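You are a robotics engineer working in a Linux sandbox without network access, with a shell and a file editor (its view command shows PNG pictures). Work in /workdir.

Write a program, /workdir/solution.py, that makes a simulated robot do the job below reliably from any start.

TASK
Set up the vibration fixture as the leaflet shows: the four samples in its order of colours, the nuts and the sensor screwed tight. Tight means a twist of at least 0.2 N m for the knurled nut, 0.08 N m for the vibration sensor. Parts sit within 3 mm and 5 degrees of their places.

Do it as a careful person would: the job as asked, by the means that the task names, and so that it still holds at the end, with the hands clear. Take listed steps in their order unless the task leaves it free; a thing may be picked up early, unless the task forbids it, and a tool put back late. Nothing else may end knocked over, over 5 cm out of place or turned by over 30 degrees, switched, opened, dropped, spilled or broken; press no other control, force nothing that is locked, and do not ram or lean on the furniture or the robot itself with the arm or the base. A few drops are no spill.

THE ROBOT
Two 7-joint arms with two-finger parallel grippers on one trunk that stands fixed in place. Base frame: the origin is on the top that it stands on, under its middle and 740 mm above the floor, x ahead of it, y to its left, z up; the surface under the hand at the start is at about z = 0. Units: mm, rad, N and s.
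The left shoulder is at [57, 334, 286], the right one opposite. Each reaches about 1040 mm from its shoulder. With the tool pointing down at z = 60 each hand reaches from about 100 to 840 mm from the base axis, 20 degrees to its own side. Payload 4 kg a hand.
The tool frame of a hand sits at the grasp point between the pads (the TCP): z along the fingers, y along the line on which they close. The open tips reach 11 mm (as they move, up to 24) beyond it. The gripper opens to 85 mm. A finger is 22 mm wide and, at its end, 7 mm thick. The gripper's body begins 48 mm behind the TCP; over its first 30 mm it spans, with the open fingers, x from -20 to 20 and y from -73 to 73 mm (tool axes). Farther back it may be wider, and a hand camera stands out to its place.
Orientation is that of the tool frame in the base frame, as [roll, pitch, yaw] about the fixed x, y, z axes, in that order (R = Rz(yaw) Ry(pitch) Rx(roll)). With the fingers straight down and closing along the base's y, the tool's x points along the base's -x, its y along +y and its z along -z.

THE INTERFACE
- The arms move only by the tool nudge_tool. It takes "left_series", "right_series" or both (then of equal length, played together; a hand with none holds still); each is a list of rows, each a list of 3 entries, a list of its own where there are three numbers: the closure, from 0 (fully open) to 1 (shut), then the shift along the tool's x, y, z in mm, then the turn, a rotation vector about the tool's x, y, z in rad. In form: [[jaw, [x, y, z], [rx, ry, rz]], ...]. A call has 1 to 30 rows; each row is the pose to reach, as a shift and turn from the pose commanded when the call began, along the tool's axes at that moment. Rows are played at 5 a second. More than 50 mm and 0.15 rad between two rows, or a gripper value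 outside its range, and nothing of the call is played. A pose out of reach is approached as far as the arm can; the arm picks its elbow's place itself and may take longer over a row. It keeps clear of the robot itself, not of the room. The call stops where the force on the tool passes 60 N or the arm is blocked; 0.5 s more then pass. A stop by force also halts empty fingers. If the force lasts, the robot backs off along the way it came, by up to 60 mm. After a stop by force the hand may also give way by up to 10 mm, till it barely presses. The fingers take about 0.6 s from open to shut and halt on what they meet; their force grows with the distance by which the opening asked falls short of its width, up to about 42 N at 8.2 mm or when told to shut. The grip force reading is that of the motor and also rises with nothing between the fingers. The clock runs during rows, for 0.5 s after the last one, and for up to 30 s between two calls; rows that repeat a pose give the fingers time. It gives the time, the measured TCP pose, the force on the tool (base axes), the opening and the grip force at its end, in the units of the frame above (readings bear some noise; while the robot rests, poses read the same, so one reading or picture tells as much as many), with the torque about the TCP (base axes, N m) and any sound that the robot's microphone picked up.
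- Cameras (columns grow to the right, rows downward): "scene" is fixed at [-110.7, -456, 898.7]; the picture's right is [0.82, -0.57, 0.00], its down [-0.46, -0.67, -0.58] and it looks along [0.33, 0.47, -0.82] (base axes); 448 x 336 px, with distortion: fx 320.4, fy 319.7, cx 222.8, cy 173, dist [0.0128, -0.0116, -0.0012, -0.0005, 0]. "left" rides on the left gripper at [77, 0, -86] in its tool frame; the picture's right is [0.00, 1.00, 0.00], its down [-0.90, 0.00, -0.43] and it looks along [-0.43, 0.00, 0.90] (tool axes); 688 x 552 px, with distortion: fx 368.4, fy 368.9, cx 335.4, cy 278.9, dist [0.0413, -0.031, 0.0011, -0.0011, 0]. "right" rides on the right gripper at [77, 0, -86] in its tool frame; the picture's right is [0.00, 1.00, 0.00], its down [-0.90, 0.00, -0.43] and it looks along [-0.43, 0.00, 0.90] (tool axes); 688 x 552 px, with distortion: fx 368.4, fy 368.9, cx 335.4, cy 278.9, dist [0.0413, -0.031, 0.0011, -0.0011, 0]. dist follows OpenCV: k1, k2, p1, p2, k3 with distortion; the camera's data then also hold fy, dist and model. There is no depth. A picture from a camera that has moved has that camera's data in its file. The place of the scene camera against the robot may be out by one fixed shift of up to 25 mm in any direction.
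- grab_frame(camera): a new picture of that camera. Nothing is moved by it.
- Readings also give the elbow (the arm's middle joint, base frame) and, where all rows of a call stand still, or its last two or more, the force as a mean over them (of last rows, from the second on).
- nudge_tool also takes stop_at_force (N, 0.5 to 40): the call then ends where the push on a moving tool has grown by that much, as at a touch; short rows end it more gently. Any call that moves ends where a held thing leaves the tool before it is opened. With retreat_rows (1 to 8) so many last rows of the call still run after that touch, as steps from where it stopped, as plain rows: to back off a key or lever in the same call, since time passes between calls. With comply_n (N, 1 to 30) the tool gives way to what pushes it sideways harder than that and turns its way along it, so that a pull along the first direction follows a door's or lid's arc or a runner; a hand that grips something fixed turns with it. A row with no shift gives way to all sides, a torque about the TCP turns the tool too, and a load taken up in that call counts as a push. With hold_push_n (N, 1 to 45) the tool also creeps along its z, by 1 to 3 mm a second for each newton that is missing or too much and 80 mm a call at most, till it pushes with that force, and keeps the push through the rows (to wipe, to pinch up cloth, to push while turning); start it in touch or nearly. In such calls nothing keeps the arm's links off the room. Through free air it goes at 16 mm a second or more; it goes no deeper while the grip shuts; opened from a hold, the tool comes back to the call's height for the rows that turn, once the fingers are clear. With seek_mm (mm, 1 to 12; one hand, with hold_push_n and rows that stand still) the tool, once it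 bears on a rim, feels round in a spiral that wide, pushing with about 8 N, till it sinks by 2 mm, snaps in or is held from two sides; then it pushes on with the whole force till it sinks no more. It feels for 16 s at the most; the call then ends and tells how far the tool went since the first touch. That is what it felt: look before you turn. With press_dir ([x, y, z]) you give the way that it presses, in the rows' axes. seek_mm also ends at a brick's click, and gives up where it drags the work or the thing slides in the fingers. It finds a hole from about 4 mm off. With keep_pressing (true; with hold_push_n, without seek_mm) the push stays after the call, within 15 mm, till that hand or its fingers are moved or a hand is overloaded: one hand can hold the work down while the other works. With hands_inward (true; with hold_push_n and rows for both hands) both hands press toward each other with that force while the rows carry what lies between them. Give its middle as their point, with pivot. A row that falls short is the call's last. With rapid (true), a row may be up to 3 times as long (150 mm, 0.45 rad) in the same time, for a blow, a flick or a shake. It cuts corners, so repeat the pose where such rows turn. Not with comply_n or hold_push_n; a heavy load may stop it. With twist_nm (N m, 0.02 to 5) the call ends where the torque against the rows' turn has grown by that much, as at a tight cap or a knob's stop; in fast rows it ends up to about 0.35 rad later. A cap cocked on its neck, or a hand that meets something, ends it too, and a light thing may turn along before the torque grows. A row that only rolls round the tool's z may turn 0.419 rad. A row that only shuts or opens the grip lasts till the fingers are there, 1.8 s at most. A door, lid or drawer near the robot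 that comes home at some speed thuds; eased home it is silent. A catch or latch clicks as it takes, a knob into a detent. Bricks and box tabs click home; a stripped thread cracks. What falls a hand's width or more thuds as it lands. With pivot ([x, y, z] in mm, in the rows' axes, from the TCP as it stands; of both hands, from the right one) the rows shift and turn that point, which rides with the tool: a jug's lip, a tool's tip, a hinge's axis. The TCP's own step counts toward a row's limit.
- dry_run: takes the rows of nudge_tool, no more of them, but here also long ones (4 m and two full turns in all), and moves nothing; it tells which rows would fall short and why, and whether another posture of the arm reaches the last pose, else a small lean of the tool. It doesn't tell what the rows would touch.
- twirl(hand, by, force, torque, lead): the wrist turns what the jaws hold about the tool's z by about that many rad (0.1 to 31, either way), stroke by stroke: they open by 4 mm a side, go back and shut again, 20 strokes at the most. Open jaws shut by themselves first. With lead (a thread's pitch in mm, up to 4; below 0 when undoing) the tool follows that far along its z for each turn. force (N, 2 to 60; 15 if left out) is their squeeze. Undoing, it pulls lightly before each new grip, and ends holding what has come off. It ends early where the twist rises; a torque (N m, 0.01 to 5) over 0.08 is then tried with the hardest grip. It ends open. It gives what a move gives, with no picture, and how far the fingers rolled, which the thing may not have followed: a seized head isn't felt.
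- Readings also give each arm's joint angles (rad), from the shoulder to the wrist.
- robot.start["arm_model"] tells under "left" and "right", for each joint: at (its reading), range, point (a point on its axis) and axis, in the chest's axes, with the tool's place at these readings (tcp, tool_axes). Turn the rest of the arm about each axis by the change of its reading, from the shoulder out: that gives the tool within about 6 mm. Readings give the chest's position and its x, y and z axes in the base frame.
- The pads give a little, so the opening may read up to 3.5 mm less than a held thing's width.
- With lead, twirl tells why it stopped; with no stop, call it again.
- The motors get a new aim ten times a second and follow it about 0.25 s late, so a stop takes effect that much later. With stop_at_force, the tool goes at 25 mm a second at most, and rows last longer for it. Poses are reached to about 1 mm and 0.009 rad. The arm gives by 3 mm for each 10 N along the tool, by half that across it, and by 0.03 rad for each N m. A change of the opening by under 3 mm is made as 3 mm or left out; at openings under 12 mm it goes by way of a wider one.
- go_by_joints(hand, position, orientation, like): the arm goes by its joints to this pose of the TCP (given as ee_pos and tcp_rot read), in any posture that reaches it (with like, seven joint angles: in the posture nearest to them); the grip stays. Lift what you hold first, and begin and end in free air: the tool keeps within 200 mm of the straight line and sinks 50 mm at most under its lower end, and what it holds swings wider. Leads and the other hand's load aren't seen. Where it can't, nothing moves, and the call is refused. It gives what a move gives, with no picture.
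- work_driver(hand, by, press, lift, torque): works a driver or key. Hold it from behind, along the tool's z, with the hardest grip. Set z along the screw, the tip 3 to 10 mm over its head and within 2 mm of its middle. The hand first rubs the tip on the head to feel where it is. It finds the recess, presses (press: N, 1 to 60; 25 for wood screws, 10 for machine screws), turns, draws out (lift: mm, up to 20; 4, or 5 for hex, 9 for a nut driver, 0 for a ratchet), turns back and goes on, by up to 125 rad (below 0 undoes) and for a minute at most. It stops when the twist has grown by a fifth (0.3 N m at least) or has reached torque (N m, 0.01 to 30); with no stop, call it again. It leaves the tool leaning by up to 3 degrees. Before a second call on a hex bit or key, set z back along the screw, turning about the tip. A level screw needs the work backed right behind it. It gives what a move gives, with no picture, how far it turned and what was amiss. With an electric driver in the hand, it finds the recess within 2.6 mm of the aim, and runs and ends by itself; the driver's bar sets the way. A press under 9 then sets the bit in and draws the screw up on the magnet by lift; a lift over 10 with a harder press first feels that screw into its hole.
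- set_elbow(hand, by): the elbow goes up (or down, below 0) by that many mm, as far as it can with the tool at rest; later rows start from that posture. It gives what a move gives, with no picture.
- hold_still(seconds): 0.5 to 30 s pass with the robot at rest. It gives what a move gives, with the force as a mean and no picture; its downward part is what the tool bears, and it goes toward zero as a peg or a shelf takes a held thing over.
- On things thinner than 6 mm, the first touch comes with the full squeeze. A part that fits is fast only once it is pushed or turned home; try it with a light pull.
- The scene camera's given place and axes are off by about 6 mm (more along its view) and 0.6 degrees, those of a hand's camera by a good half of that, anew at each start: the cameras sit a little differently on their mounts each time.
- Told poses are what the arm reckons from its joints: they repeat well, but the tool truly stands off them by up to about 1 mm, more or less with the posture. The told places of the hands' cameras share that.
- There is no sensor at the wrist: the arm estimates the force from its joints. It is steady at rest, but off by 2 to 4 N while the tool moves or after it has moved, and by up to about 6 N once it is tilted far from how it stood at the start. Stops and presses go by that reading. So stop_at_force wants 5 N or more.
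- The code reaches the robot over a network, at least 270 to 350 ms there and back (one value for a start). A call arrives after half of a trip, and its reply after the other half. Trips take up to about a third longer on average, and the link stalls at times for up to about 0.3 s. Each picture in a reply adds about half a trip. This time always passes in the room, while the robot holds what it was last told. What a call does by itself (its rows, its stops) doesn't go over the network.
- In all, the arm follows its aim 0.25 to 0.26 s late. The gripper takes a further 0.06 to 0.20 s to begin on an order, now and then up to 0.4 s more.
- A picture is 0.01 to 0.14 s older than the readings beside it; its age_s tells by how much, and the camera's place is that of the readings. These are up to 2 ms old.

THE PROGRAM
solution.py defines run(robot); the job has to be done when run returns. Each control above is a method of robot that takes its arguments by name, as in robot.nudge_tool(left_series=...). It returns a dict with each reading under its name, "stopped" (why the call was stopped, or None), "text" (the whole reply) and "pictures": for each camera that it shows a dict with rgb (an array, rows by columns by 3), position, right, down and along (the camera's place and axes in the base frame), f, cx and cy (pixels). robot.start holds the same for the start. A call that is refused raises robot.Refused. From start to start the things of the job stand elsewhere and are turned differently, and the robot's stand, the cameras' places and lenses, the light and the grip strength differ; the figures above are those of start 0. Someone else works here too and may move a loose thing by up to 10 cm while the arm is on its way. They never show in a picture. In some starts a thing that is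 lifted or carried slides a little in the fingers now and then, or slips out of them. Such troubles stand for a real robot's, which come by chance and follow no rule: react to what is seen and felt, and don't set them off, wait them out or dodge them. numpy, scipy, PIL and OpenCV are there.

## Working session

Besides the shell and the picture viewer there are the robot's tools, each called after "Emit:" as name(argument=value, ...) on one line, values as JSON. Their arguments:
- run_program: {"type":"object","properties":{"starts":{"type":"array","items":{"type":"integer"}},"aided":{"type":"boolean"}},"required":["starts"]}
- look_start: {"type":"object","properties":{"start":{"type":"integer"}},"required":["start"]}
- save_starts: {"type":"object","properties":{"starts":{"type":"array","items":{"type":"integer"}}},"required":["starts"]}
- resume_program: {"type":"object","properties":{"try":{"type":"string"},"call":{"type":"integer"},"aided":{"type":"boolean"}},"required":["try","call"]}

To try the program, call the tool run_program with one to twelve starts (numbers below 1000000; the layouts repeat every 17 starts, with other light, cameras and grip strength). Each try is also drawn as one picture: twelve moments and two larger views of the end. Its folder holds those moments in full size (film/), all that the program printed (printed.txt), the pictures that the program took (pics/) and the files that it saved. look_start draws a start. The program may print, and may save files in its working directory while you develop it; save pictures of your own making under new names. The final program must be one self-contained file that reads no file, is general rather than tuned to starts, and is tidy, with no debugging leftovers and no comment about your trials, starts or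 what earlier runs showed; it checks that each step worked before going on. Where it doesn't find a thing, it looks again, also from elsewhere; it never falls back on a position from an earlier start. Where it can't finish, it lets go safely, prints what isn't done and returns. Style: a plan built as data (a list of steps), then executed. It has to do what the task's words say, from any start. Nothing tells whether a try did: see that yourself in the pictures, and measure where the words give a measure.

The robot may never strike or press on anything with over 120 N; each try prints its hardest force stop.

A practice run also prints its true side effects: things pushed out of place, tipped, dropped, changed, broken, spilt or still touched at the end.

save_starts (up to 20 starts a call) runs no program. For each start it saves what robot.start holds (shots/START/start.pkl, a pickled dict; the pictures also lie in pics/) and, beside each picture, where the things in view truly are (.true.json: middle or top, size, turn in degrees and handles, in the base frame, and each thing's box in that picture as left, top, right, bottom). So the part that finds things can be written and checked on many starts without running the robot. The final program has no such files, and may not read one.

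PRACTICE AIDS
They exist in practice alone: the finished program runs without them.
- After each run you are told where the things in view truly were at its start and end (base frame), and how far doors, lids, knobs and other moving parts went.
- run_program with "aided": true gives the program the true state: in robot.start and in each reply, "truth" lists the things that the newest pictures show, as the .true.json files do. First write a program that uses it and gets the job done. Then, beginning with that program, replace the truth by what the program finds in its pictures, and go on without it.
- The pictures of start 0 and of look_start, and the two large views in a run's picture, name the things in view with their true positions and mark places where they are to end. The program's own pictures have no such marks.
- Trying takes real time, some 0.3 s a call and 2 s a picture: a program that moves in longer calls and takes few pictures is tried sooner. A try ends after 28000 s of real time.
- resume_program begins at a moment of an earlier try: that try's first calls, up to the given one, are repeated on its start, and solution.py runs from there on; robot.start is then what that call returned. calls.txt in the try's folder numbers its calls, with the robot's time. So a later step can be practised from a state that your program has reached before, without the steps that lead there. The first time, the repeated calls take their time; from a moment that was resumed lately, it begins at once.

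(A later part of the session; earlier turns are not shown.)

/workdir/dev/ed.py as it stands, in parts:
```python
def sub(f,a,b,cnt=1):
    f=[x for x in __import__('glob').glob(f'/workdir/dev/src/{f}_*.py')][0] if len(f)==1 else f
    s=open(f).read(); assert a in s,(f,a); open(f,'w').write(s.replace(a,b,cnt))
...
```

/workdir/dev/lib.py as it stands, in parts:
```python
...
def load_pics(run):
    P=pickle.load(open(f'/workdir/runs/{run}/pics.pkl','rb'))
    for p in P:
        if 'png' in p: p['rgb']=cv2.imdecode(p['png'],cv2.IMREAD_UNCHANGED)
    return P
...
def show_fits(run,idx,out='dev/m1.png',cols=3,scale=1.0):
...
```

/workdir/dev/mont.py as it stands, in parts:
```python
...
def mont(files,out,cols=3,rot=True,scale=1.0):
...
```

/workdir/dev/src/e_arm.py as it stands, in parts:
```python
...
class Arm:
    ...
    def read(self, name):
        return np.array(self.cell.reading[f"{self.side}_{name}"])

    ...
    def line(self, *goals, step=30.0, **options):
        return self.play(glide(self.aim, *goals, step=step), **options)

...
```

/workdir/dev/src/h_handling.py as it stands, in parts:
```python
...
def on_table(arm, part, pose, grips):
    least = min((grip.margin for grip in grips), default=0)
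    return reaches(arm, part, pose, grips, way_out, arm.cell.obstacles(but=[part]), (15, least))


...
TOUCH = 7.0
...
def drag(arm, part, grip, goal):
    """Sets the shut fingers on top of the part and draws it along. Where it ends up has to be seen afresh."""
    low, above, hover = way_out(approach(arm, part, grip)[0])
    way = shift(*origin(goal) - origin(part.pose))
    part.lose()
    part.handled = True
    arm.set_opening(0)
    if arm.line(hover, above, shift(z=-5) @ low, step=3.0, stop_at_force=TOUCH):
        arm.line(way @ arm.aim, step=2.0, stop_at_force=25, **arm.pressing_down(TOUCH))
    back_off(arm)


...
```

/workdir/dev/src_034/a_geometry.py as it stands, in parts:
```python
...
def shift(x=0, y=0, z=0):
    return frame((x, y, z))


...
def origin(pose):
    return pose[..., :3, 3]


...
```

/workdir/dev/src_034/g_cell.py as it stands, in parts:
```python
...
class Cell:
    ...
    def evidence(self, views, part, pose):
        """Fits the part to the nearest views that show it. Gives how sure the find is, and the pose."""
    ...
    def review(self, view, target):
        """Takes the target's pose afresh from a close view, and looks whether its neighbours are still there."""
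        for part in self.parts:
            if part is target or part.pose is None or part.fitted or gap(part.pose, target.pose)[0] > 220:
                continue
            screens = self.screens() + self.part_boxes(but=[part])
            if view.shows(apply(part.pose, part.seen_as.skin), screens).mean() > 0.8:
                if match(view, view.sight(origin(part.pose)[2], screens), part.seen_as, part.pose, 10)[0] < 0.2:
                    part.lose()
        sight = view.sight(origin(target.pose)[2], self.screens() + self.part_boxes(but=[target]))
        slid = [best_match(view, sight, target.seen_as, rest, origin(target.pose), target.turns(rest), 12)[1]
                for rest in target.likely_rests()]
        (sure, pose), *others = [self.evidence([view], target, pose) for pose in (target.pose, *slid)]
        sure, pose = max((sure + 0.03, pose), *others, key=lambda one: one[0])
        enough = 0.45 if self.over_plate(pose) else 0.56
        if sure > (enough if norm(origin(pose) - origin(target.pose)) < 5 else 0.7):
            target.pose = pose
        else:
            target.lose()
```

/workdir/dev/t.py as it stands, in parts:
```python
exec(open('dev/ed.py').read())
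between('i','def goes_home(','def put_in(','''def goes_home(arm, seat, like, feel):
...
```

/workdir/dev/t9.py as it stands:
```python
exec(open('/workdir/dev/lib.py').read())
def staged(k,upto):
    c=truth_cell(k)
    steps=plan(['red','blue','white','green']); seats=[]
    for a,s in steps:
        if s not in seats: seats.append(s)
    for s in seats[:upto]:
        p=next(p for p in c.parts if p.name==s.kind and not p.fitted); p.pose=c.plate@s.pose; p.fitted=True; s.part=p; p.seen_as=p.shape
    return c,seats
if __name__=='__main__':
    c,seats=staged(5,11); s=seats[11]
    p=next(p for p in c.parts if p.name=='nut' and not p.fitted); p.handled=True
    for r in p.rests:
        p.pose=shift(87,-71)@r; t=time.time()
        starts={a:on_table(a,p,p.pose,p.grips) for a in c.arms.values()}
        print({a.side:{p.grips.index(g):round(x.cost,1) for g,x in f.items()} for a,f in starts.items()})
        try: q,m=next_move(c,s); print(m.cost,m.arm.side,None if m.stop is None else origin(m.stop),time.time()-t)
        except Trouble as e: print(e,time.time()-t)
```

```bash
cd /workdir; grep -A12 -E "> drag left nut \[300" runs/036_start4/log.txt | cut -c1-200 | sed 's/ q \[.*\]//'; grep -B14 "647.0, 354" runs/036_start7/log.txt | cut -c1-150 | sed 's/ q \[.*\]//'; grep -A8 -E "> (drag|take) .* nut \[299" runs/036_start7/log.txt | grep -E "sure|PIC"; python3 - <<'E'
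exec(open('/workdir/dev/lib.py').read())
P=load_pics('036_start4'); n=len(P)
show_fits('036_start4',[n-1],cols=1)
E
```

```text
[  876] > drag left nut [300.75 -67.87  25.84] [-0.13  0.05  0.09] -> [300.72 -45.87  25.79]
[  878] 499 nudge l3  t=1010 [299.7 -67.7 122.6] F [-1.7  2.1 -2.2] M [-0.68 -0.18 -0.21] w 85.2 q  
[  879] 500 PIC 122 left
[  879]     fit NUT [-1.41 -0.6   0.  ] [ 0. -0. -0.] 0.87
[  879]     sure nut 0.70 moved 1.5
[  879]     sure nut 0.00 moved 20.4
[  879]     fit NUT [-0.62  0.15  0.  ] [ 0.   0.  15.9] 0.63
[  879]     sure nut 0.77 moved 17.6
[  879]     fit NUT [-0.79 -4.63  0.  ] [-0.   -0.   -2.61] 0.42
[  879]     sure nut 0.61 moved 19.8
[  879]     sure nut 0.00 moved 21.0
[  879] < TROUBLE drag the nut is no longer where it was
[  879] Traceback (most recent call last):
[  867] 504 nudge l22  t=1014 [493.7 283.7 345.2] F [ 0.1 -1.2 -1.3] M [-0.03  0.07 -0.08] w 85.3
[  870] 505 nudge l22  t=1020 [ 69.5 614.6 345.4] F [-0.3 -0.7  0.5] M [-0.04  0.13  0.18] w 85.3 q [-0.571, 0.291, 1.093, 1.611, -0.023, 1.703, -0.58
[  871] 506 nudge l4  t=1022 [ -2.2 656.6 323.2] F [ 1.4 -0.4 -0.5] M [0.1  0.41 0.13] w 85.3 q  
[  872] 507 set_e  {'hand': 'left', 'by': 32.38280447098634} t=1023 [ -1.8 656.9 322.9] F [ 1.5  0.2 -0.5] M [0.   0.38 0.08] w 85.3 q [-0.99, 0.37, 0
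[  872] 508 PIC 120 left
[  873] 509 set_e  {'hand': 'left', 'by': 16.29051773924641} t=1025 [ -1.7 656.9 322.8] F [ 0.4  0.3 -0.2] M [-0.03  0.23  0.09] w 85.3 q [-1.044, 0.3
[  876] 511 nudge l22  t=1032 [181.1 696.6 377.7] F [0.5 0.5 0. ] M [-0.14  0.24  0.03] w 85.3 
[  878] 512 nudge l13  t=1035 [289.4 719.9 410.1] F [ 0.2 -0.7  0.2] M [-0.03  0.02 -0.13] w 85.3 q [-1.065, 0.344, -0.038, 1.108, 0.014, 1.693, 2.176
[  880] 514 nudge r11  t=1038 [ 543.1 -523.5  344.3] F [-1.1  0.3  1.3] M [-0.03  0.09 -0.01] w 85.3 q [-0.41, 0.497, 0.25, 1.126, -0.394, 1.562, 1.68
[  881] 515 PIC 121 right
[  884] 517 nudge r20  t=1045 [470.8 -40.8 347.3] F [ 1.2  1.8 -1.1] M [-0.28  0.25 -0.11] w 85.3 
[  885] 518 PIC 122 right
[  887] 520 nudge r7  t=1049 [186.1 -11.4 319.6] F [-0.3  1.2  1.6] M [-0.01 -0.09 -0.14] w 85.3 
[  888] 521 PIC 123 right
[  893]   SEARCH [('nut', [647.0, 354.0, 13.0])]
[  730] 414 PIC 99 right
[  730]     sure nut 0.67 moved 0.4
[  730]     sure nut 0.00 moved 19.4
[  730]     sure nut 0.67 moved 16.6
[ 1220] 693 PIC 160 left
[ 1221]     sure nut 0.81 moved 0.3
[ 1221]     sure nut 0.00 moved 19.7
[ 1221]     sure nut 0.00 moved 20.8
[ 1221]     sure nut 0.00 moved 15.6
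[ 1221]     sure nut 0.00 moved 20.3
[ 1497] 856 PIC 196 right
[ 1498]     sure nut 0.67 moved 0.6
[ 1498]     sure nut 0.00 moved 19.0
[ 1498]     sure nut 0.00 moved 18.9
[ 1498]     sure nut 0.00 moved 18.2
[ 1498]     sure nut 0.00 moved 19.5
```

View /workdir/dev/m1.png

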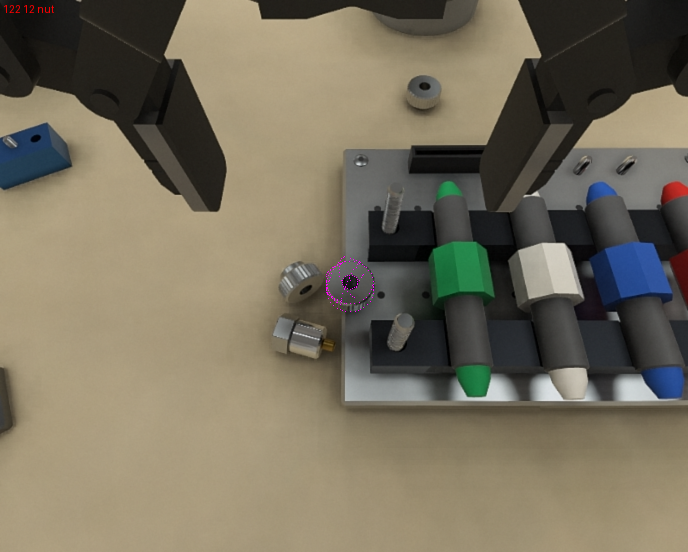

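```bash
cd /workdir; python3 - <<'E'
exec(open('dev/ed.py').read())
sub('h',"shift(z=-5) @ low, step=3.0, stop_at_force=TOUCH):\n        arm.line(way","shift(z=-10) @ low, step=5.0, stop_at_force=TOUCH):\n        arm.line(way")
sub('g','''        (sure, pose), *others = [self.evidence([view], target, pose) for pose in (target.pose, *slid)]
''','''        slid = [pose for pose in slid if self.on_table(origin(pose)[None])[0]]
        (sure, pose), *others = [self.evidence([view], target, pose) for pose in (target.pose, *slid)]
''')
sub('g',"max((sure + 0.03, pose), *others, key=lambda one: one[0])","max([(sure + 0.03, pose), *others], key=lambda one: one[0])")
E
dev/build.sh; python3 dev/lint.py; cat dev/src/d_vision.py | sed -n 1,409p | grep -n "class StrayVolume" -A95
```

```text
2368 solution.py
used once: ['__post_init__']
undefined: set()
long: [] blank runs: 0
281:class StrayVolume:
282-    """The space round a point in which the views agree that a stray part of this kind may be."""
283-
284-    STEP = 4.0
285-
286-    def __init__(self, cell, views, part, point):
287-        known = [(PLATE, cell.plate), *((other.seen_as, other.pose) for other in cell.parts if other.pose is not None)]
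288-        grid = np.moveaxis(np.mgrid[-50:50, -50:50, 0:28], 0, -1) * self.STEP + (*point[:2], 0)
289-        self.views, self.part, self.screens = views, part, cell.screens() + cell.part_boxes()
290-        self.points, self.field = grid.reshape(-1, 3), np.zeros(grid.shape[:3])
291-        for view in views:
292-            signs = unexplained(view, part.look, known)
293-            signs = np.minimum(signs, np.float32(view.sight(0, cell.walls()) > 0.99))
294-            signs = read_at(signs, view.project(self.points).reshape(len(grid), -1, 2)).ravel()
295-            self.field += (signs * view.shows(self.points, self.screens)).reshape(self.field.shape) / len(views)
296-        self.inner = np.vstack([RANDOM.dirichlet(np.full(len(solid.points), 1.5 / len(solid.points)), 30) @ solid.points
297-                                for solid in part.shape.solids if solid.look == part.look])
298-
299-    def filling(self, poses):
300-        places = np.moveaxis(apply(poses, self.inner) - self.points[0], -1, 0) / self.STEP
301-        return map_coordinates(self.field, places, order=1, cval=-2).mean(-1)
302-
303-    def tumbled(self, places):
304-        """The part at these places, each time in one of the ways in which it lies, but turned and tipped by chance."""
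305-        poses = scattered(len(places), 0, 0.25) @ scattered(len(places), 0, (0, 0, 9))
306-        poses = poses @ RANDOM.choice(self.part.rests, len(places))
307-        poses[:, :3, 3] = places
308-        return poses
309-
310-    def fullest(self):
311-        """Poses in which the part fills the volume well, the best first."""
312-        poses = self.tumbled(RANDOM.choice(self.points[np.argsort(-self.field.ravel())[:1500]], 20000))
313-        poses = poses[np.argsort(-self.filling(poses))[:200]]
314-        for spread in (8, 8, 5, 5, 3, 3, 2, 1):
315-            steps = scattered(25, spread, spread / max(self.part.shape.radius, 50))
316-            tried = poses[:, None] @ np.concatenate(([np.eye(4)], steps))
317-            poses = tried[np.arange(len(poses)), self.filling(tried).argmax(1)]
318-        return poses[np.argsort(-self.filling(poses))]
319-
320-    def fitted(self, pose):
321-        shape = self.part.shape
322-        turn = min(4 / shape.radius, 0.2)
323-        pose, support = fit_edges(self.views, shape, pose, (3, 3, 3, turn, turn, turn), screens=self.screens)
324-        return support + 0.4 * min(self.filling(pose[None])[0], 0.4), pose
325-
326-    def best(self):
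327-        """How sure the best find is, and its pose. A small part fills the volume however it is turned."""
328-        poses = self.fullest()
329-        poses = [*poses[:120:2], *self.tumbled(origin(poses[:160 if self.part.shape.radius < 40 else 1]))]
330-        for count in (15, 4, 1):
331-            scores, poses = zip(*sorted(map(self.fitted, poses), key=lambda one: -one[0])[:count])
332-        return scores[0], poses[0]
333-
334-
335-def dark_dots(view):
336-    """The middles of the small dark spots in the picture."""
337-    grey = cv2.cvtColor(view.rgb, cv2.COLOR_RGB2GRAY).astype(np.float32)
338-    ground = cv2.morphologyEx(cv2.GaussianBlur(grey, (0, 0), 0.8), cv2.MORPH_CLOSE,
339-                              cv2.getStructuringElement(cv2.MORPH_ELLIPSE, (17, 17)))
340-    darkness = 1 - grey / (ground + 1)
341-    stats = cv2.connectedComponentsWithStats(((darkness > 0.22) & (ground > 60)).astype(np.uint8))[2]
342-    middles = [(-99, -99)]
343-    for x, y, width, height, area in stats[1:]:
344-        if area > max(4, 0.5 * width * height) and max(width, height) < 16 and min(x, y) > 2:
345-            moments = cv2.moments(np.clip(darkness[y - 2:y + height + 2, x - 2:x + width + 2] - 0.1, 0, 1))
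346-            middles.append((x - 2 + moments["m10"] / moments["m00"], y - 2 + moments["m01"] / moments["m00"]))
347-    return np.array(middles)
348-
349-
350-def plate_dots(view, plate, screens=()):
351-    """The plate's holes that the picture shows, in the plate's frame, and their pixels."""
352-    dots, points = dark_dots(view), apply(plate, PLATE_DOTS)
353-    offsets = dots - view.project(points)[:, None]
354-    shown = view.shows(points, screens, border=10)
355-    near = offsets[shown][norm(offsets[shown], axis=2) < 8 * view.focal[0] / norm(view.eye - origin(plate))]
356-    misses = [norm(offsets - common, axis=2) for common in near] or [norm(offsets, axis=2)]
357-    miss = min(misses, key=lambda one: one.min(1).clip(0, 3).sum())
358-    paired = shown & (miss.min(1) < 3)
359-    return PLATE_DOTS[paired], dots[miss.argmin(1)[paired]]
360-
361-
362-def calibrate(sightings, plate):
363-    """From views of the plate's holes: how the camera sits on its mount, and the plate's pose."""
364-    spread = np.array((4, 4, 7, 0.01, 0.01, 0.01, 20, 20, 0.1, 0.002, 0.002, 0.1))
365-
366-    def poses(values):
367-        values = values * spread
368-        return frame(values[:3], values[3:6]), plate @ frame(values[6:9], values[9:])
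369-
370-    def errors(values):
371-        mount, pose = poses(values)
372-        return np.concatenate([(view.project(apply(pose, points), view.told @ mount) - pixels).ravel() / 0.5
373-                               for view, points, pixels in sightings] + [values])
374-
375-    solution = least_squares(errors, np.zeros(12), loss="soft_l1")
376-    return *poses(solution.x), 0.5 * np.median(np.abs(solution.fun[:-12]))
```

```bash
cd /workdir; pkill -f ev_mc.py; cp solution.py dev/solution_037.py
```

```text
(no output)
```

Emit:
run_program(starts=[211,212,213,214,215,216])

```text
start 211: the program ran to its end; ended at 2347 s after 1075 calls; force stops 0; side effects: none; picture: runs/037_start211/film.png
truly, at the start (base frame, mm): vee saddle middle [234.0, 208.0, 10.0], turned -163.0 degrees; clamp bar middle [327.0, 333.0, 6.0], turned 0.0 degrees; vee saddle middle [321.0, 293.0, 10.0], turned 0.0 degrees; clamp bar middle [286.0, 486.0, 6.0], turned -161.0 degrees; red mated pair middle [252.0, -180.0, 13.0], turned -11.0 degrees; blue mated pair middle [214.0, -314.0, 13.0], turned 142.0 degrees; white mated pair middle [280.0, -435.0, 13.0], turned 97.0 degrees; green mated pair middle [355.0, -170.0, 13.0], turned -75.0 degrees; sensor block middle [428.0, 115.0, 14.0], turned 58.0 degrees; lot tag middle [337.0, -297.0, 31.0], turned -63.0 degrees; knurled nut middle [404.0, -31.0, 8.0], turned 132.0 degrees; knurled nut middle [116.0, -60.0, 8.0], turned -40.0 degrees; knurled nut middle [-7.0, -259.0, 8.0], turned -30.0 degrees; knurled nut middle [401.0, -87.0, 8.0], turned 100.0 degrees; vibration sensor middle [406.0, -334.0, 9.0], turned 137.0 degrees; leaflet middle [574.0, 142.0, 133.0], turned -88.0 degrees
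truly, at the end (base frame, mm): vee saddle middle [332.0, 51.0, 28.0], turned 90.0 degrees; clamp bar middle [331.0, 50.0, 55.0], turned 90.0 degrees; vee saddle middle [268.0, 51.0, 28.0], turned 90.0 degrees; clamp bar middle [268.0, 50.0, 55.0], turned 90.0 degrees; red mated pair middle [300.0, 114.0, 40.0], turned 90.0 degrees; blue mated pair middle [300.0, 72.0, 40.0], turned -90.0 degrees; white mated pair middle [301.0, 30.0, 40.0], turned 90.0 degrees; green mated pair middle [301.0, -12.0, 40.0], turned -90.0 degrees; sensor block middle [214.0, 95.0, 32.0], turned 91.0 degrees; lot tag middle [210.0, -1.0, 41.0], turned -90.0 degrees; knurled nut middle [268.0, 146.0, 69.0], turned 46.0 degrees; knurled nut middle [332.0, -46.0, 69.0], turned -42.0 degrees; knurled nut middle [268.0, -46.0, 69.0], turned 52.0 degrees; knurled nut middle [332.0, 146.0, 69.0], turned 47.0 degrees; vibration sensor middle [214.0, 95.0, 55.0], turned 60.0 degrees
Mishap: the left hand finds no way to [   9. -232.   87.]
Mishap: the sensor was not between the fingers as it should be
The fixture is set up.

start 212: the program ran to its end; ended at 2310 s after 1011 calls; force stops 0; side effects: none; picture: runs/037_start212/film.png
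truly, at the start (base frame, mm): vee saddle middle [237.0, 268.0, 10.0], turned 159.0 degrees; clamp bar middle [281.0, 408.0, 6.0], turned -3.0 degrees; vee saddle middle [260.0, 341.0, 10.0], turned 0.0 degrees; clamp bar middle [258.0, 581.0, 6.0], turned -13.0 degrees; red mated pair middle [43.0, -130.0, 13.0], turned -144.0 degrees; blue mated pair middle [324.0, -242.0, 13.0], turned 164.0 degrees; white mated pair middle [177.0, -37.0, 13.0], turned -93.0 degrees; green mated pair middle [211.0, -107.0, 13.0], turned -77.0 degrees; sensor block middle [371.0, 128.0, 14.0], turned 160.0 degrees; lot tag middle [246.0, -227.0, 31.0], turned -68.0 degrees; knurled nut middle [361.0, 67.0, 8.0], turned -178.0 degrees; knurled nut middle [136.0, -219.0, 8.0], turned 114.0 degrees; knurled nut middle [355.0, 6.0, 8.0], turned -103.0 degrees; vibration sensor middle [276.0, -398.0, 9.0], turned -86.0 degrees; leaflet middle [524.0, 199.0, 133.0], turned -91.0 degrees; tag holder middle [246.0, -227.0, 12.0], turned -68.0 degrees
truly, at the end (base frame, mm): vee saddle middle [282.0, 101.0, 28.0], turned 90.0 degrees; clamp bar middle [218.0, 100.0, 55.0], turned -90.0 degrees; vee saddle middle [218.0, 101.0, 28.0], turned -90.0 degrees; clamp bar middle [282.0, 100.0, 55.0], turned -90.0 degrees; red mated pair middle [250.0, 164.0, 40.0], turned -90.0 degrees; blue mated pair middle [251.0, 122.0, 40.0], turned -90.0 degrees; white mated pair middle [250.0, 80.0, 40.0], turned 90.0 degrees; green mated pair middle [250.0, 38.0, 40.0], turned -90.0 degrees; sensor block middle [164.0, 145.0, 32.0], turned 90.0 degrees; lot tag middle [161.0, 49.0, 41.0], turned -90.0 degrees; knurled nut middle [218.0, 196.0, 69.0], turned 123.0 degrees; knurled nut middle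 [218.0, 4.0, 69.0], turned 58.0 degrees; knurled nut middle [282.0, 4.0, 69.0], turned -179.0 degrees; knurled nut middle [282.0, 196.0, 69.0], turned -155.0 degrees; vibration sensor middle [164.0, 145.0, 55.0], turned -61.0 degrees
The fixture is set up.

start 213: the program ran to its end; ended at 2351 s after 1058 calls; force stops 0; side effects: none; picture: runs/037_start213/film.png
truly, at the start (base frame, mm): vee saddle middle [297.0, 217.0, 10.0], turned -8.0 degrees; clamp bar middle [240.0, 355.0, 6.0], turned -4.0 degrees; vee saddle middle [314.0, 296.0, 10.0], turned -3.0 degrees; clamp bar middle [352.0, 498.0, 6.0], turned -79.0 degrees; red mated pair middle [107.0, -187.0, 13.0], turned 119.0 degrees; blue mated pair middle [25.0, -256.0, 13.0], turned -90.0 degrees; white mated pair middle [199.0, -365.0, 13.0], turned -67.0 degrees; green mated pair middle [538.0, -132.0, 13.0], turned 73.0 degrees; sensor block middle [261.0, -261.0, 14.0], turned -129.0 degrees; lot tag middle [398.0, -342.0, 31.0], turned -89.0 degrees; knurled nut middle [494.0, -218.0, 8.0], turned -81.0 degrees; knurled nut middle [334.0, -271.0, 8.0], turned 124.0 degrees; knurled nut middle [275.0, -141.0, 8.0], turned 79.0 degrees; vibration sensor middle [151.0, 25.0, 9.0], turned -108.0 degrees; leaflet middle [547.0, 138.0, 133.0], turned -88.0 degrees; tag holder middle [398.0, -342.0, 12.0], turned -89.0 degrees
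truly, at the end (base frame, mm): vee saddle middle [268.0, 51.0, 28.0], turned -90.0 degrees; clamp bar middle [268.0, 49.0, 55.0], turned -90.0 degrees; vee saddle middle [332.0, 51.0, 28.0], turned 90.0 degrees; clamp bar middle [332.0, 50.0, 55.0], turned -90.0 degrees; red mated pair middle [301.0, 114.0, 40.0], turned 90.0 degrees; blue mated pair middle [301.0, 72.0, 40.0], turned -90.0 degrees; white mated pair middle [301.0, 30.0, 40.0], turned -90.0 degrees; sensor block middle [214.0, 95.0, 32.0], turned -88.0 degrees; lot tag middle [210.0, 1.0, 41.0], turned -90.0 degrees; knurled nut middle [332.0, 146.0, 69.0], turned 89.0 degrees; knurled nut middle [268.0, 146.0, 69.0], turned 13.0 degrees; vibration sensor middle [214.0, 95.0, 55.0], turned 61.0 degrees
Mishap: the saddle was not between the fingers as it should be
The fixture is set up.

start 214: the program ran to its end; ended at 2080 s after 979 calls; force stops 0; side effects: none; picture: runs/037_start214/film.png
truly, at the start (base frame, mm): vee saddle middle [359.0, 223.0, 10.0], turned -172.0 degrees; clamp bar middle [366.0, 378.0, 6.0], turned 174.0 degrees; vee saddle middle [326.0, 314.0, 10.0], turned 3.0 degrees; clamp bar middle [191.0, 503.0, 6.0], turned -39.0 degrees; red mated pair middle [145.0, -432.0, 13.0], turned -66.0 degrees; blue mated pair middle [324.0, -131.0, 13.0], turned -66.0 degrees; white mated pair middle [117.0, -169.0, 13.0], turned -172.0 degrees; green mated pair middle [351.0, -282.0, 13.0], turned -177.0 degrees; sensor block middle [417.0, -102.0, 14.0], turned -103.0 degrees; lot tag middle [519.0, -281.0, 31.0], turned -84.0 degrees; knurled nut middle [408.0, 136.0, 8.0], turned 82.0 degrees; knurled nut middle [157.0, -66.0, 8.0], turned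 15.0 degrees; knurled nut middle [152.0, -311.0, 8.0], turned -156.0 degrees; knurled nut middle [363.0, -397.0, 8.0], turned -39.0 degrees; vibration sensor middle [437.0, -180.0, 9.0], turned 74.0 degrees; leaflet middle [592.0, 177.0, 133.0], turned -90.0 degrees
truly, at the end (base frame, mm): vee saddle middle [332.0, 51.0, 28.0], turned -90.0 degrees; clamp bar middle [333.0, 50.0, 55.0], turned 90.0 degrees; vee saddle middle [268.0, 51.0, 28.0], turned 90.0 degrees; clamp bar middle [267.0, 50.0, 55.0], turned -90.0 degrees; red mated pair middle [301.0, 114.0, 40.0], turned 90.0 degrees; blue mated pair middle [301.0, 72.0, 40.0], turned -90.0 degrees; white mated pair middle [302.0, 30.0, 40.0], turned -90.0 degrees; green mated pair middle [300.0, -12.0, 40.0], turned -90.0 degrees; sensor block middle [214.0, 95.0, 32.0], turned -88.0 degrees; lot tag middle [209.0, 0.0, 41.0], turned -90.0 degrees; knurled nut middle [268.0, 146.0, 69.0], turned -16.0 degrees; knurled nut middle [332.0, 146.0, 69.0], turned -11.0 degrees; knurled nut middle [268.0, -46.0, 69.0], turned 166.0 degrees; knurled nut middle [332.0, -46.0, 69.0], turned -53.0 degrees; vibration sensor middle [214.0, 95.0, 55.0], turned -58.0 degrees
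Mishap: the green sample was not between the fingers as it should be
The fixture is set up.

start 215: the program ran to its end; ended at 2059 s after 939 calls; force stops 0; side effects: none; picture: runs/037_start215/film.png
truly, at the start (base frame, mm): vee saddle middle [249.0, 236.0, 10.0], turned 9.0 degrees; clamp bar middle [274.0, 423.0, 6.0], turned 161.0 degrees; vee saddle middle [300.0, 309.0, 10.0], turned 8.0 degrees; clamp bar middle [424.0, 99.0, 6.0], turned 87.0 degrees; red mated pair middle [410.0, -102.0, 13.0], turned 3.0 degrees; blue mated pair middle [132.0, 32.0, 13.0], turned -4.0 degrees; white mated pair middle [228.0, -373.0, 13.0], turned 35.0 degrees; green mated pair middle [293.0, -201.0, 13.0], turned -22.0 degrees; sensor block middle [180.0, -199.0, 14.0], turned -152.0 degrees; lot tag middle [450.0, -262.0, 31.0], turned -111.0 degrees; knurled nut middle [205.0, -267.0, 8.0], turned -105.0 degrees; knurled nut middle [404.0, -379.0, 8.0], turned 67.0 degrees; knurled nut middle [70.0, -108.0, 8.0], turned 132.0 degrees; vibration sensor middle [197.0, -111.0, 9.0], turned -173.0 degrees; tag holder middle [450.0, -262.0, 12.0], turned -111.0 degrees; leaflet middle [574.0, 130.0, 133.0], turned -90.0 degrees
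truly, at the end (base frame, mm): vee saddle middle [332.0, 51.0, 28.0], turned 90.0 degrees; clamp bar middle [267.0, 50.0, 55.0], turned 90.0 degrees; vee saddle middle [268.0, 51.0, 28.0], turned 90.0 degrees; clamp bar middle [331.0, 50.0, 55.0], turned 90.0 degrees; red mated pair middle [300.0, 114.0, 40.0], turned 90.0 degrees; blue mated pair middle [300.0, 72.0, 40.0], turned -90.0 degrees; white mated pair middle [301.0, 30.0, 40.0], turned 90.0 degrees; green mated pair middle [301.0, -12.0, 40.0], turned -90.0 degrees; sensor block middle [214.0, 95.0, 32.0], turned -91.0 degrees; lot tag middle [210.0, 0.0, 41.0], turned -90.0 degrees; knurled nut middle [268.0, 146.0, 69.0], turned -156.0 degrees; knurled nut middle [332.0, 146.0, 69.0], turned 171.0 degrees; knurled nut middle [268.0, -46.0, 69.0], turned 47.0 degrees; knurled nut middle [332.0, -46.0, 69.0], turned 88.0 degrees; vibration sensor middle [214.0, 95.0, 55.0], turned 59.0 degrees
Mishap: the red sample is no longer where it was
The fixture is set up.

start 216: the program ran to its end; ended at 2055 s after 961 calls; force stops 0; side effects: none; picture: runs/037_start216/film.png
truly, at the start (base frame, mm): vee saddle middle [340.0, 263.0, 10.0], turned 13.0 degrees; clamp bar middle [269.0, 337.0, 6.0], turned 0.0 degrees; vee saddle middle [317.0, 508.0, 10.0], turned -17.0 degrees; clamp bar middle [336.0, 400.0, 6.0], turned -1.0 degrees; red mated pair middle [539.0, -157.0, 13.0], turned 72.0 degrees; blue mated pair middle [88.0, 60.0, 13.0], turned -3.0 degrees; white mated pair middle [414.0, -66.0, 13.0], turned 168.0 degrees; green mated pair middle [275.0, -244.0, 13.0], turned -9.0 degrees; sensor block middle [316.0, -135.0, 14.0], turned -149.0 degrees;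 lot tag middle [416.0, -322.0, 31.0], turned -84.0 degrees; knurled nut middle [164.0, -207.0, 8.0], turned -37.0 degrees; knurled nut middle [137.0, 20.0, 8.0], turned 25.0 degrees; knurled nut middle [216.0, -213.0, 8.0], turned -104.0 degrees; knurled nut middle [341.0, -290.0, 8.0], turned 14.0 degrees; vibration sensor middle [203.0, -374.0, 9.0], turned 153.0 degrees; leaflet middle [582.0, 202.0, 133.0], turned -87.0 degrees
truly, at the end (base frame, mm): vee saddle middle [332.0, 51.0, 28.0], turned 90.0 degrees; clamp bar middle [267.0, 50.0, 55.0], turned -90.0 degrees; vee saddle middle [268.0, 51.0, 28.0], turned -90.0 degrees; clamp bar middle [331.0, 50.0, 55.0], turned -90.0 degrees; red mated pair middle [301.0, 114.0, 40.0], turned 90.0 degrees; blue mated pair middle [299.0, 72.0, 40.0], turned -90.0 degrees; white mated pair middle [301.0, 30.0, 40.0], turned 90.0 degrees; green mated pair middle [301.0, -12.0, 40.0], turned 90.0 degrees; sensor block middle [214.0, 95.0, 32.0], turned -91.0 degrees; lot tag middle [210.0, 1.0, 41.0], turned -90.0 degrees; knurled nut middle [332.0, 146.0, 69.0], turned -69.0 degrees; knurled nut middle [268.0, -46.0, 69.0], turned -52.0 degrees; knurled nut middle [268.0, 146.0, 69.0], turned -65.0 degrees; vibration sensor middle [214.0, 95.0, 55.0], turned 60.0 degrees
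The fixture is set up.
```

```bash
cd /workdir; cat > dev/last.py <<'E'
import sys,glob,json,numpy as np
sys.path.insert(0,'/workdir/dev'); from mont import mont
out=[]
for run in sys.argv[1:]:
    fs=sorted(glob.glob(f'/workdir/runs/{run}/pics/*.png'),key=lambda f:int(f.split('/')[-1].split('_')[0]))
    out.append(fs[-1])
mont(out,'/workdir/dev/m1.png',3,True,0.7)
E
python3 dev/last.py 037_start211 037_start212 037_start213 037_start214 037_start215 037_start216
```

```text
(no output)
```

View /workdir/dev/m1.png

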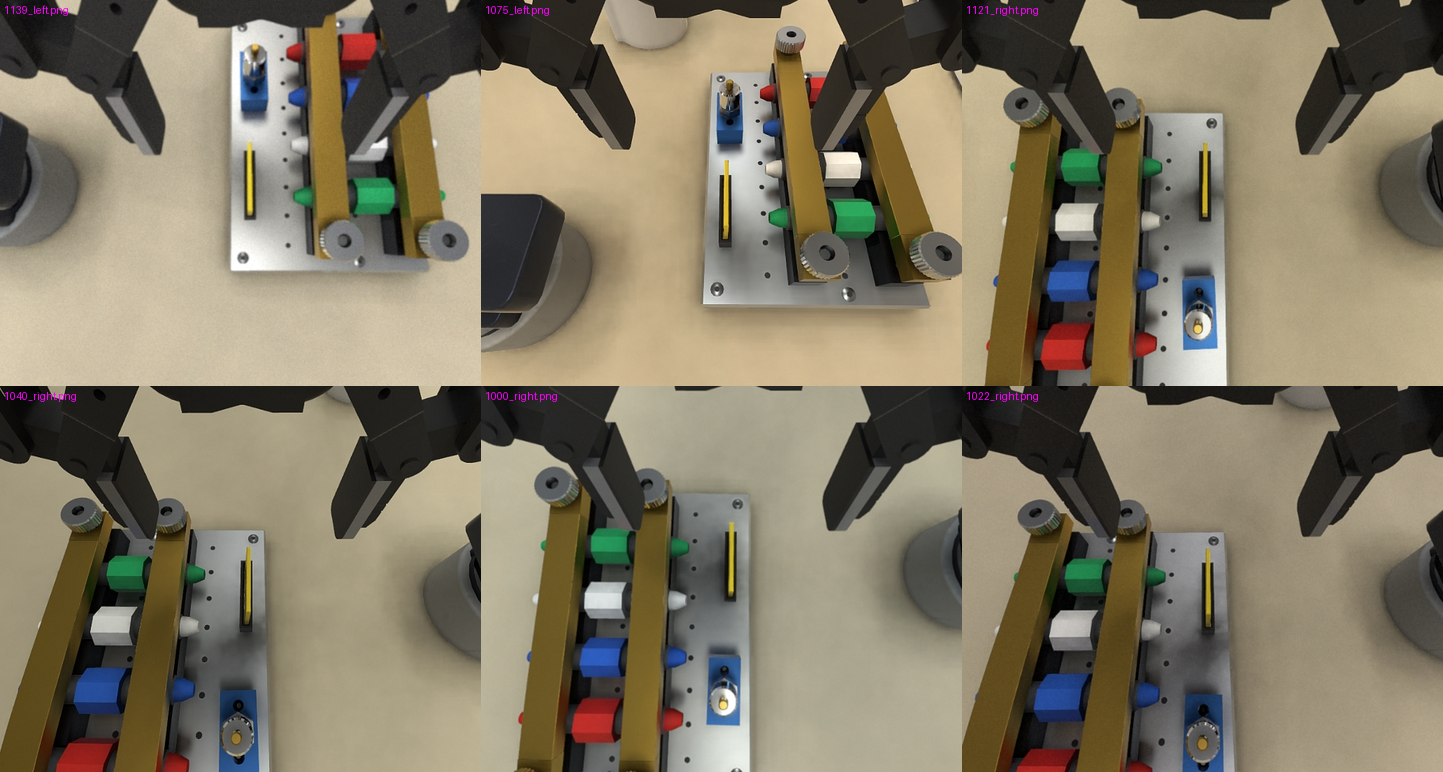

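Emit:
run_program(starts=[217,218,219,220,221,222])

```text
start 217: the program ran to its end; ended at 1998 s after 954 calls; force stops 0; side effects: none; picture: runs/038_start217/film.png
truly, at the start (base frame, mm): vee saddle middle [226.0, 212.0, 10.0], turned 180.0 degrees; clamp bar middle [333.0, 352.0, 6.0], turned -4.0 degrees; vee saddle middle [241.0, 285.0, 10.0], turned -10.0 degrees; clamp bar middle [244.0, 475.0, 6.0], turned 17.0 degrees; red mated pair middle [469.0, -237.0, 13.0], turned 169.0 degrees; blue mated pair middle [210.0, -399.0, 13.0], turned 54.0 degrees; white mated pair middle [237.0, -275.0, 13.0], turned 55.0 degrees; green mated pair middle [484.0, -391.0, 13.0], turned 55.0 degrees; sensor block middle [129.0, 6.0, 14.0], turned -169.0 degrees; lot tag middle [392.0, -257.0, 31.0], turned -96.0 degrees; knurled nut middle [147.0, -78.0, 8.0], turned 142.0 degrees; knurled nut middle [399.0, -56.0, 8.0], turned 55.0 degrees; knurled nut middle [236.0, -132.0, 8.0], turned -50.0 degrees; knurled nut middle [394.0, -156.0, 8.0], turned -119.0 degrees; vibration sensor middle [409.0, 173.0, 9.0], turned 78.0 degrees; leaflet middle [573.0, 136.0, 133.0], turned -92.0 degrees
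truly, at the end (base frame, mm): vee saddle middle [332.0, 51.0, 28.0], turned 90.0 degrees; clamp bar middle [268.0, 50.0, 55.0], turned -90.0 degrees; vee saddle middle [268.0, 51.0, 28.0], turned 90.0 degrees; clamp bar middle [332.0, 51.0, 55.0], turned -90.0 degrees; red mated pair middle [301.0, 114.0, 40.0], turned -90.0 degrees; blue mated pair middle [301.0, 72.0, 40.0], turned -90.0 degrees; white mated pair middle [300.0, 30.0, 40.0], turned 90.0 degrees; green mated pair middle [301.0, -12.0, 40.0], turned 90.0 degrees; sensor block middle [214.0, 95.0, 32.0], turned -88.0 degrees; lot tag middle [209.0, 0.0, 41.0], turned -90.0 degrees; knurled nut middle [332.0, 146.0, 69.0], turned 114.0 degrees; knurled nut middle [268.0, 146.0, 69.0], turned -31.0 degrees; knurled nut middle [332.0, -46.0, 69.0], turned -92.0 degrees; knurled nut middle [268.0, -46.0, 69.0], turned 161.0 degrees; vibration sensor middle [214.0, 95.0, 55.0], turned -179.0 degrees
Mishap: the saddle was not between the fingers as it should be
The fixture is set up.

start 218: the program ran to its end; ended at 2005 s after 987 calls; force stops 0; side effects: none; picture: runs/038_start218/film.png
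truly, at the start (base frame, mm): vee saddle middle [363.0, 185.0, 10.0], turned 146.0 degrees; clamp bar middle [337.0, 372.0, 6.0], turned 16.0 degrees; vee saddle middle [335.0, 291.0, 10.0], turned -1.0 degrees; clamp bar middle [354.0, 516.0, 6.0], turned -26.0 degrees; red mated pair middle [570.0, -319.0, 13.0], turned 151.0 degrees; blue mated pair middle [407.0, -39.0, 13.0], turned 44.0 degrees; white mated pair middle [347.0, -412.0, 13.0], turned 178.0 degrees; green mated pair middle [265.0, -120.0, 13.0], turned -69.0 degrees; sensor block middle [211.0, -357.0, 14.0], turned 176.0 degrees; lot tag middle [398.0, -229.0, 31.0], turned -79.0 degrees; knurled nut middle [355.0, -149.0, 8.0], turned 165.0 degrees; knurled nut middle [170.0, -141.0, 8.0], turned -129.0 degrees; knurled nut middle [84.0, -49.0, 8.0], turned -95.0 degrees; knurled nut middle [486.0, -193.0, 8.0], turned -41.0 degrees; leaflet middle [584.0, 162.0, 133.0], turned -91.0 degrees; tag holder middle [398.0, -229.0, 12.0], turned -79.0 degrees
truly, at the end (base frame, mm): vee saddle middle [268.0, 51.0, 28.0], turned -90.0 degrees; clamp bar middle [268.0, 49.0, 55.0], turned 90.0 degrees; vee saddle middle [332.0, 51.0, 28.0], turned 90.0 degrees; clamp bar middle [332.0, 51.0, 55.0], turned -90.0 degrees; red mated pair middle [301.0, 114.0, 40.0], turned -90.0 degrees; blue mated pair middle [300.0, 72.0, 40.0], turned 90.0 degrees; white mated pair middle [300.0, 30.0, 40.0], turned -90.0 degrees; green mated pair middle [301.0, -12.0, 40.0], turned -90.0 degrees; sensor block middle [214.0, 95.0, 32.0], turned -90.0 degrees; lot tag middle [210.0, -1.0, 41.0], turned -90.0 degrees; knurled nut middle [332.0, -46.0, 69.0], turned 118.0 degrees; knurled nut middle [268.0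, 146.0, 69.0], turned 177.0 degrees; knurled nut middle [268.0, -46.0, 69.0], turned -156.0 degrees; knurled nut middle [332.0, 146.0, 69.0], turned -62.0 degrees; vibration sensor middle [214.0, 95.0, 55.0], turned 61.0 degrees
Mishap: the red sample can't be made out in the fingers
Mishap: the right arm stopped in row 5 (right hand): the held thing left the tool; the commanded pose is now the measured one
The fixture is set up.

start 219: the program ran to its end; ended at 2847 s after 1163 calls; force stops 0; side effects: none; picture: runs/038_start219/film.png
truly, at the start (base frame, mm): vee saddle middle [304.0, 356.0, 10.0], turned -156.0 degrees; clamp bar middle [206.0, 180.0, 6.0], turned 5.0 degrees; vee saddle middle [260.0, 86.0, 10.0], turned -9.0 degrees; clamp bar middle [328.0, 249.0, 6.0], turned 170.0 degrees; red mated pair middle [-5.0, -196.0, 13.0], turned -124.0 degrees; blue mated pair middle [177.0, -446.0, 13.0], turned 99.0 degrees; white mated pair middle [316.0, -573.0, 13.0], turned -141.0 degrees; green mated pair middle [198.0, -350.0, 13.0], turned -117.0 degrees; sensor block middle [423.0, -301.0, 14.0], turned 166.0 degrees; lot tag middle [317.0, -446.0, 31.0], turned -63.0 degrees; knurled nut middle [86.0, -111.0, 8.0], turned -176.0 degrees; knurled nut middle [399.0, -362.0, 8.0], turned -43.0 degrees; knurled nut middle [359.0, -267.0, 8.0], turned -88.0 degrees; vibration sensor middle [-21.0, -330.0, 9.0], turned -146.0 degrees; leaflet middle [492.0, -26.0, 133.0], turned -91.0 degrees; tag holder middle [317.0, -446.0, 12.0], turned -63.0 degrees
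truly, at the end (base frame, mm): vee saddle middle [218.0, -100.0, 28.0], turned 90.0 degrees; clamp bar middle [218.0, -99.0, 55.0], turned 90.0 degrees; vee saddle middle [282.0, -100.0, 28.0], turned -90.0 degrees; clamp bar middle [282.0, -99.0, 55.0], turned 90.0 degrees; red mated pair middle [249.0, -37.0, 40.0], turned -90.0 degrees; blue mated pair middle [249.0, -79.0, 40.0], turned -90.0 degrees; white mated pair middle [251.0, -121.0, 40.0], turned -90.0 degrees; green mated pair middle [250.0, -163.0, 40.0], turned -90.0 degrees; sensor block middle [164.0, -55.0, 32.0], turned 91.0 degrees; lot tag middle [160.0, -150.0, 41.0], turned 90.0 degrees; knurled nut middle [282.0, -196.0, 69.0], turned -76.0 degrees; knurled nut middle [218.0, -196.0, 69.0], turned -131.0 degrees; knurled nut middle [282.0, -4.0, 69.0], turned 61.0 degrees; knurled nut middle [218.0, -4.0, 69.0], turned -106.0 degrees; vibration sensor middle [164.0, -55.0, 55.0], turned 1.0 degrees
Mishap: the sensor is no longer where it was
The fixture is set up.

start 220: the program ran to its end; ended at 2040 s after 984 calls; force stops 0; side effects: none; picture: runs/038_start220/film.png
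truly, at the start (base frame, mm): vee saddle middle [224.0, 272.0, 10.0], turned 41.0 degrees; clamp bar middle [537.0, 311.0, 6.0], turned -45.0 degrees; vee saddle middle [456.0, 290.0, 10.0], turned -60.0 degrees; clamp bar middle [606.0, 350.0, 6.0], turned -35.0 degrees; red mated pair middle [231.0, -91.0, 13.0], turned -132.0 degrees; blue mated pair middle [-24.0, 104.0, 13.0], turned 151.0 degrees; white mated pair middle [126.0, -143.0, 13.0], turned -40.0 degrees; green mated pair middle [-76.0, -153.0, 13.0], turned 36.0 degrees; sensor block middle [-101.0, -17.0, 14.0], turned -39.0 degrees; lot tag middle [152.0, -257.0, 31.0], turned -127.0 degrees; knurled nut middle [119.0, 33.0, 8.0], turned -90.0 degrees; knurled nut middle [441.0, 33.0, 8.0], turned -76.0 degrees; knurled nut middle [30.0, -140.0, 8.0], turned -15.0 degrees; knurled nut middle [238.0, -202.0, 8.0], turned 151.0 degrees; vibration sensor middle [307.0, -90.0, 9.0], turned -61.0 degrees; leaflet middle [559.0, -57.0, 133.0], turned -133.0 degrees
truly, at the end (base frame, mm): vee saddle middle [296.0, 129.0, 28.0], turned 45.0 degrees; clamp bar middle [295.0, 129.0, 55.0], turned -135.0 degrees; vee saddle middle [341.0, 84.0, 28.0], turned -135.0 degrees; clamp bar middle [341.0, 84.0, 55.0], turned -135.0 degrees; red mated pair middle [363.0, 152.0, 40.0], turned -135.0 degrees; blue mated pair middle [333.0, 122.0, 40.0], turned 45.0 degrees; white mated pair middle [305.0, 91.0, 40.0], turned 45.0 degrees; green mated pair middle [275.0, 62.0, 40.0], turned -135.0 degrees; sensor block middle [289.0, 199.0, 32.0], turned 46.0 degrees; lot tag middle [220.0, 135.0, 41.0], turned -135.0 degrees; knurled nut middle [228.0, 61.0, 69.0], turned -163.0 degrees; knurled nut middle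 [273.0, 16.0, 69.0], turned -145.0 degrees; knurled nut middle [363.0, 197.0, 69.0], turned -45.0 degrees; knurled nut middle [409.0, 151.0, 69.0], turned -174.0 degrees; vibration sensor middle [289.0, 199.0, 55.0], turned -45.0 degrees
The fixture is set up.

start 221: the program ran to its end; ended at 1946 s after 906 calls; force stops 0; side effects: none; picture: runs/038_start221/film.png
truly, at the start (base frame, mm): vee saddle middle [334.0, 217.0, 10.0], turned -11.0 degrees; clamp bar middle [255.0, 345.0, 6.0], turned -175.0 degrees; vee saddle middle [341.0, 291.0, 10.0], turned -179.0 degrees; clamp bar middle [262.0, 452.0, 6.0], turned 21.0 degrees; red mated pair middle [502.0, -163.0, 13.0], turned -161.0 degrees; blue mated pair middle [392.0, -77.0, 13.0], turned -78.0 degrees; white mated pair middle [378.0, -377.0, 13.0], turned 162.0 degrees; green mated pair middle [211.0, -388.0, 13.0], turned -180.0 degrees; sensor block middle [366.0, -256.0, 14.0], turned 75.0 degrees; lot tag middle [294.0, -258.0, 31.0], turned -103.0 degrees; knurled nut middle [434.0, 33.0, 8.0], turned 129.0 degrees; knurled nut middle [154.0, 19.0, 8.0], turned -65.0 degrees; knurled nut middle [259.0, -116.0, 8.0], turned 171.0 degrees; vibration sensor middle [394.0, -151.0, 9.0], turned 163.0 degrees; tag holder middle [294.0, -258.0, 12.0], turned -103.0 degrees; leaflet middle [583.0, 151.0, 133.0], turned -92.0 degrees
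truly, at the end (base frame, mm): vee saddle middle [332.0, 51.0, 28.0], turned -90.0 degrees; clamp bar middle [268.0, 50.0, 55.0], turned 90.0 degrees; vee saddle middle [268.0, 51.0, 28.0], turned -90.0 degrees; clamp bar middle [332.0, 50.0, 55.0], turned -90.0 degrees; red mated pair middle [301.0, 114.0, 40.0], turned -90.0 degrees; blue mated pair middle [301.0, 72.0, 40.0], turned -90.0 degrees; white mated pair middle [302.0, 30.0, 40.0], turned -90.0 degrees; green mated pair middle [300.0, -12.0, 40.0], turned -90.0 degrees; sensor block middle [214.0, 95.0, 32.0], turned 90.0 degrees; lot tag middle [210.0, 0.0, 41.0], turned -89.0 degrees; knurled nut middle [332.0, -46.0, 69.0], turned 71.0 degrees; knurled nut middle [332.0, 146.0, 69.0], turned 94.0 degrees; knurled nut middle [268.0, -46.0, 69.0], turned -141.0 degrees; knurled nut middle [268.0, 146.0, 69.0], turned 114.0 degrees; vibration sensor middle [214.0, 95.0, 55.0], turned -178.0 degrees
The fixture is set up.

start 222: the program ran to its end; ended at 2662 s after 1229 calls; force stops 0; side effects: none; picture: runs/038_start222/film.png
truly, at the start (base frame, mm): vee saddle middle [274.0, 233.0, 10.0], turned -15.0 degrees; clamp bar middle [288.0, 352.0, 6.0], turned -2.0 degrees; vee saddle middle [241.0, 301.0, 10.0], turned -1.0 degrees; clamp bar middle [324.0, 446.0, 6.0], turned 5.0 degrees; red mated pair middle [377.0, -396.0, 13.0], turned 85.0 degrees; blue mated pair middle [425.0, -198.0, 13.0], turned 176.0 degrees; white mated pair middle [310.0, -322.0, 13.0], turned -86.0 degrees; green mated pair middle [315.0, -162.0, 13.0], turned -31.0 degrees; sensor block middle [29.0, -188.0, 14.0], turned 172.0 degrees; lot tag middle [447.0, -319.0, 31.0],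 turned -82.0 degrees; knurled nut middle [141.0, -349.0, 8.0], turned -98.0 degrees; knurled nut middle [433.0, -48.0, 8.0], turned -55.0 degrees; vibration sensor middle [100.0, 4.0, 9.0], turned -113.0 degrees; leaflet middle [588.0, 158.0, 133.0], turned -90.0 degrees; tag holder middle [447.0, -319.0, 12.0], turned -82.0 degrees
truly, at the end (base frame, mm): vee saddle middle [332.0, 51.0, 28.0], turned -90.0 degrees; clamp bar middle [268.0, 50.0, 55.0], turned -90.0 degrees; vee saddle middle [268.0, 51.0, 28.0], turned -90.0 degrees; clamp bar middle [331.0, 50.0, 55.0], turned -90.0 degrees; red mated pair middle [300.0, 114.0, 40.0], turned 90.0 degrees; blue mated pair middle [300.0, 72.0, 40.0], turned -90.0 degrees; white mated pair middle [300.0, 30.0, 40.0], turned -90.0 degrees; green mated pair middle [300.0, -12.0, 40.0], turned -90.0 degrees; sensor block middle [214.0, 95.0, 32.0], turned -89.0 degrees; lot tag middle [210.0, 0.0, 41.0], turned -90.0 degrees; knurled nut middle [268.0, -46.0, 69.0], turned -44.0 degrees; knurled nut middle [332.0, -46.0, 69.0], turned -126.0 degrees; knurled nut middle [268.0, 146.0, 69.0], turned 114.0 degrees; knurled nut middle [332.0, 146.0, 69.0], turned -111.0 degrees; vibration sensor middle [214.0, 95.0, 55.0], turned 55.0 degrees
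Mishap: the saddle was not between the fingers as it should be
Mishap: the left arm stopped in row 6 (left hand): the held thing left the tool; the commanded pose is now the measured one
Mishap: the nut is no longer where it was
Mishap: the left hand finds no way to [ 158. -345.   91.]
Mishap: the sensor can't be made out in the fingers
Mishap: the right arm stopped in row 6 (right hand): the held thing left the tool; the commanded pose is now the measured one
The fixture is set up.
```

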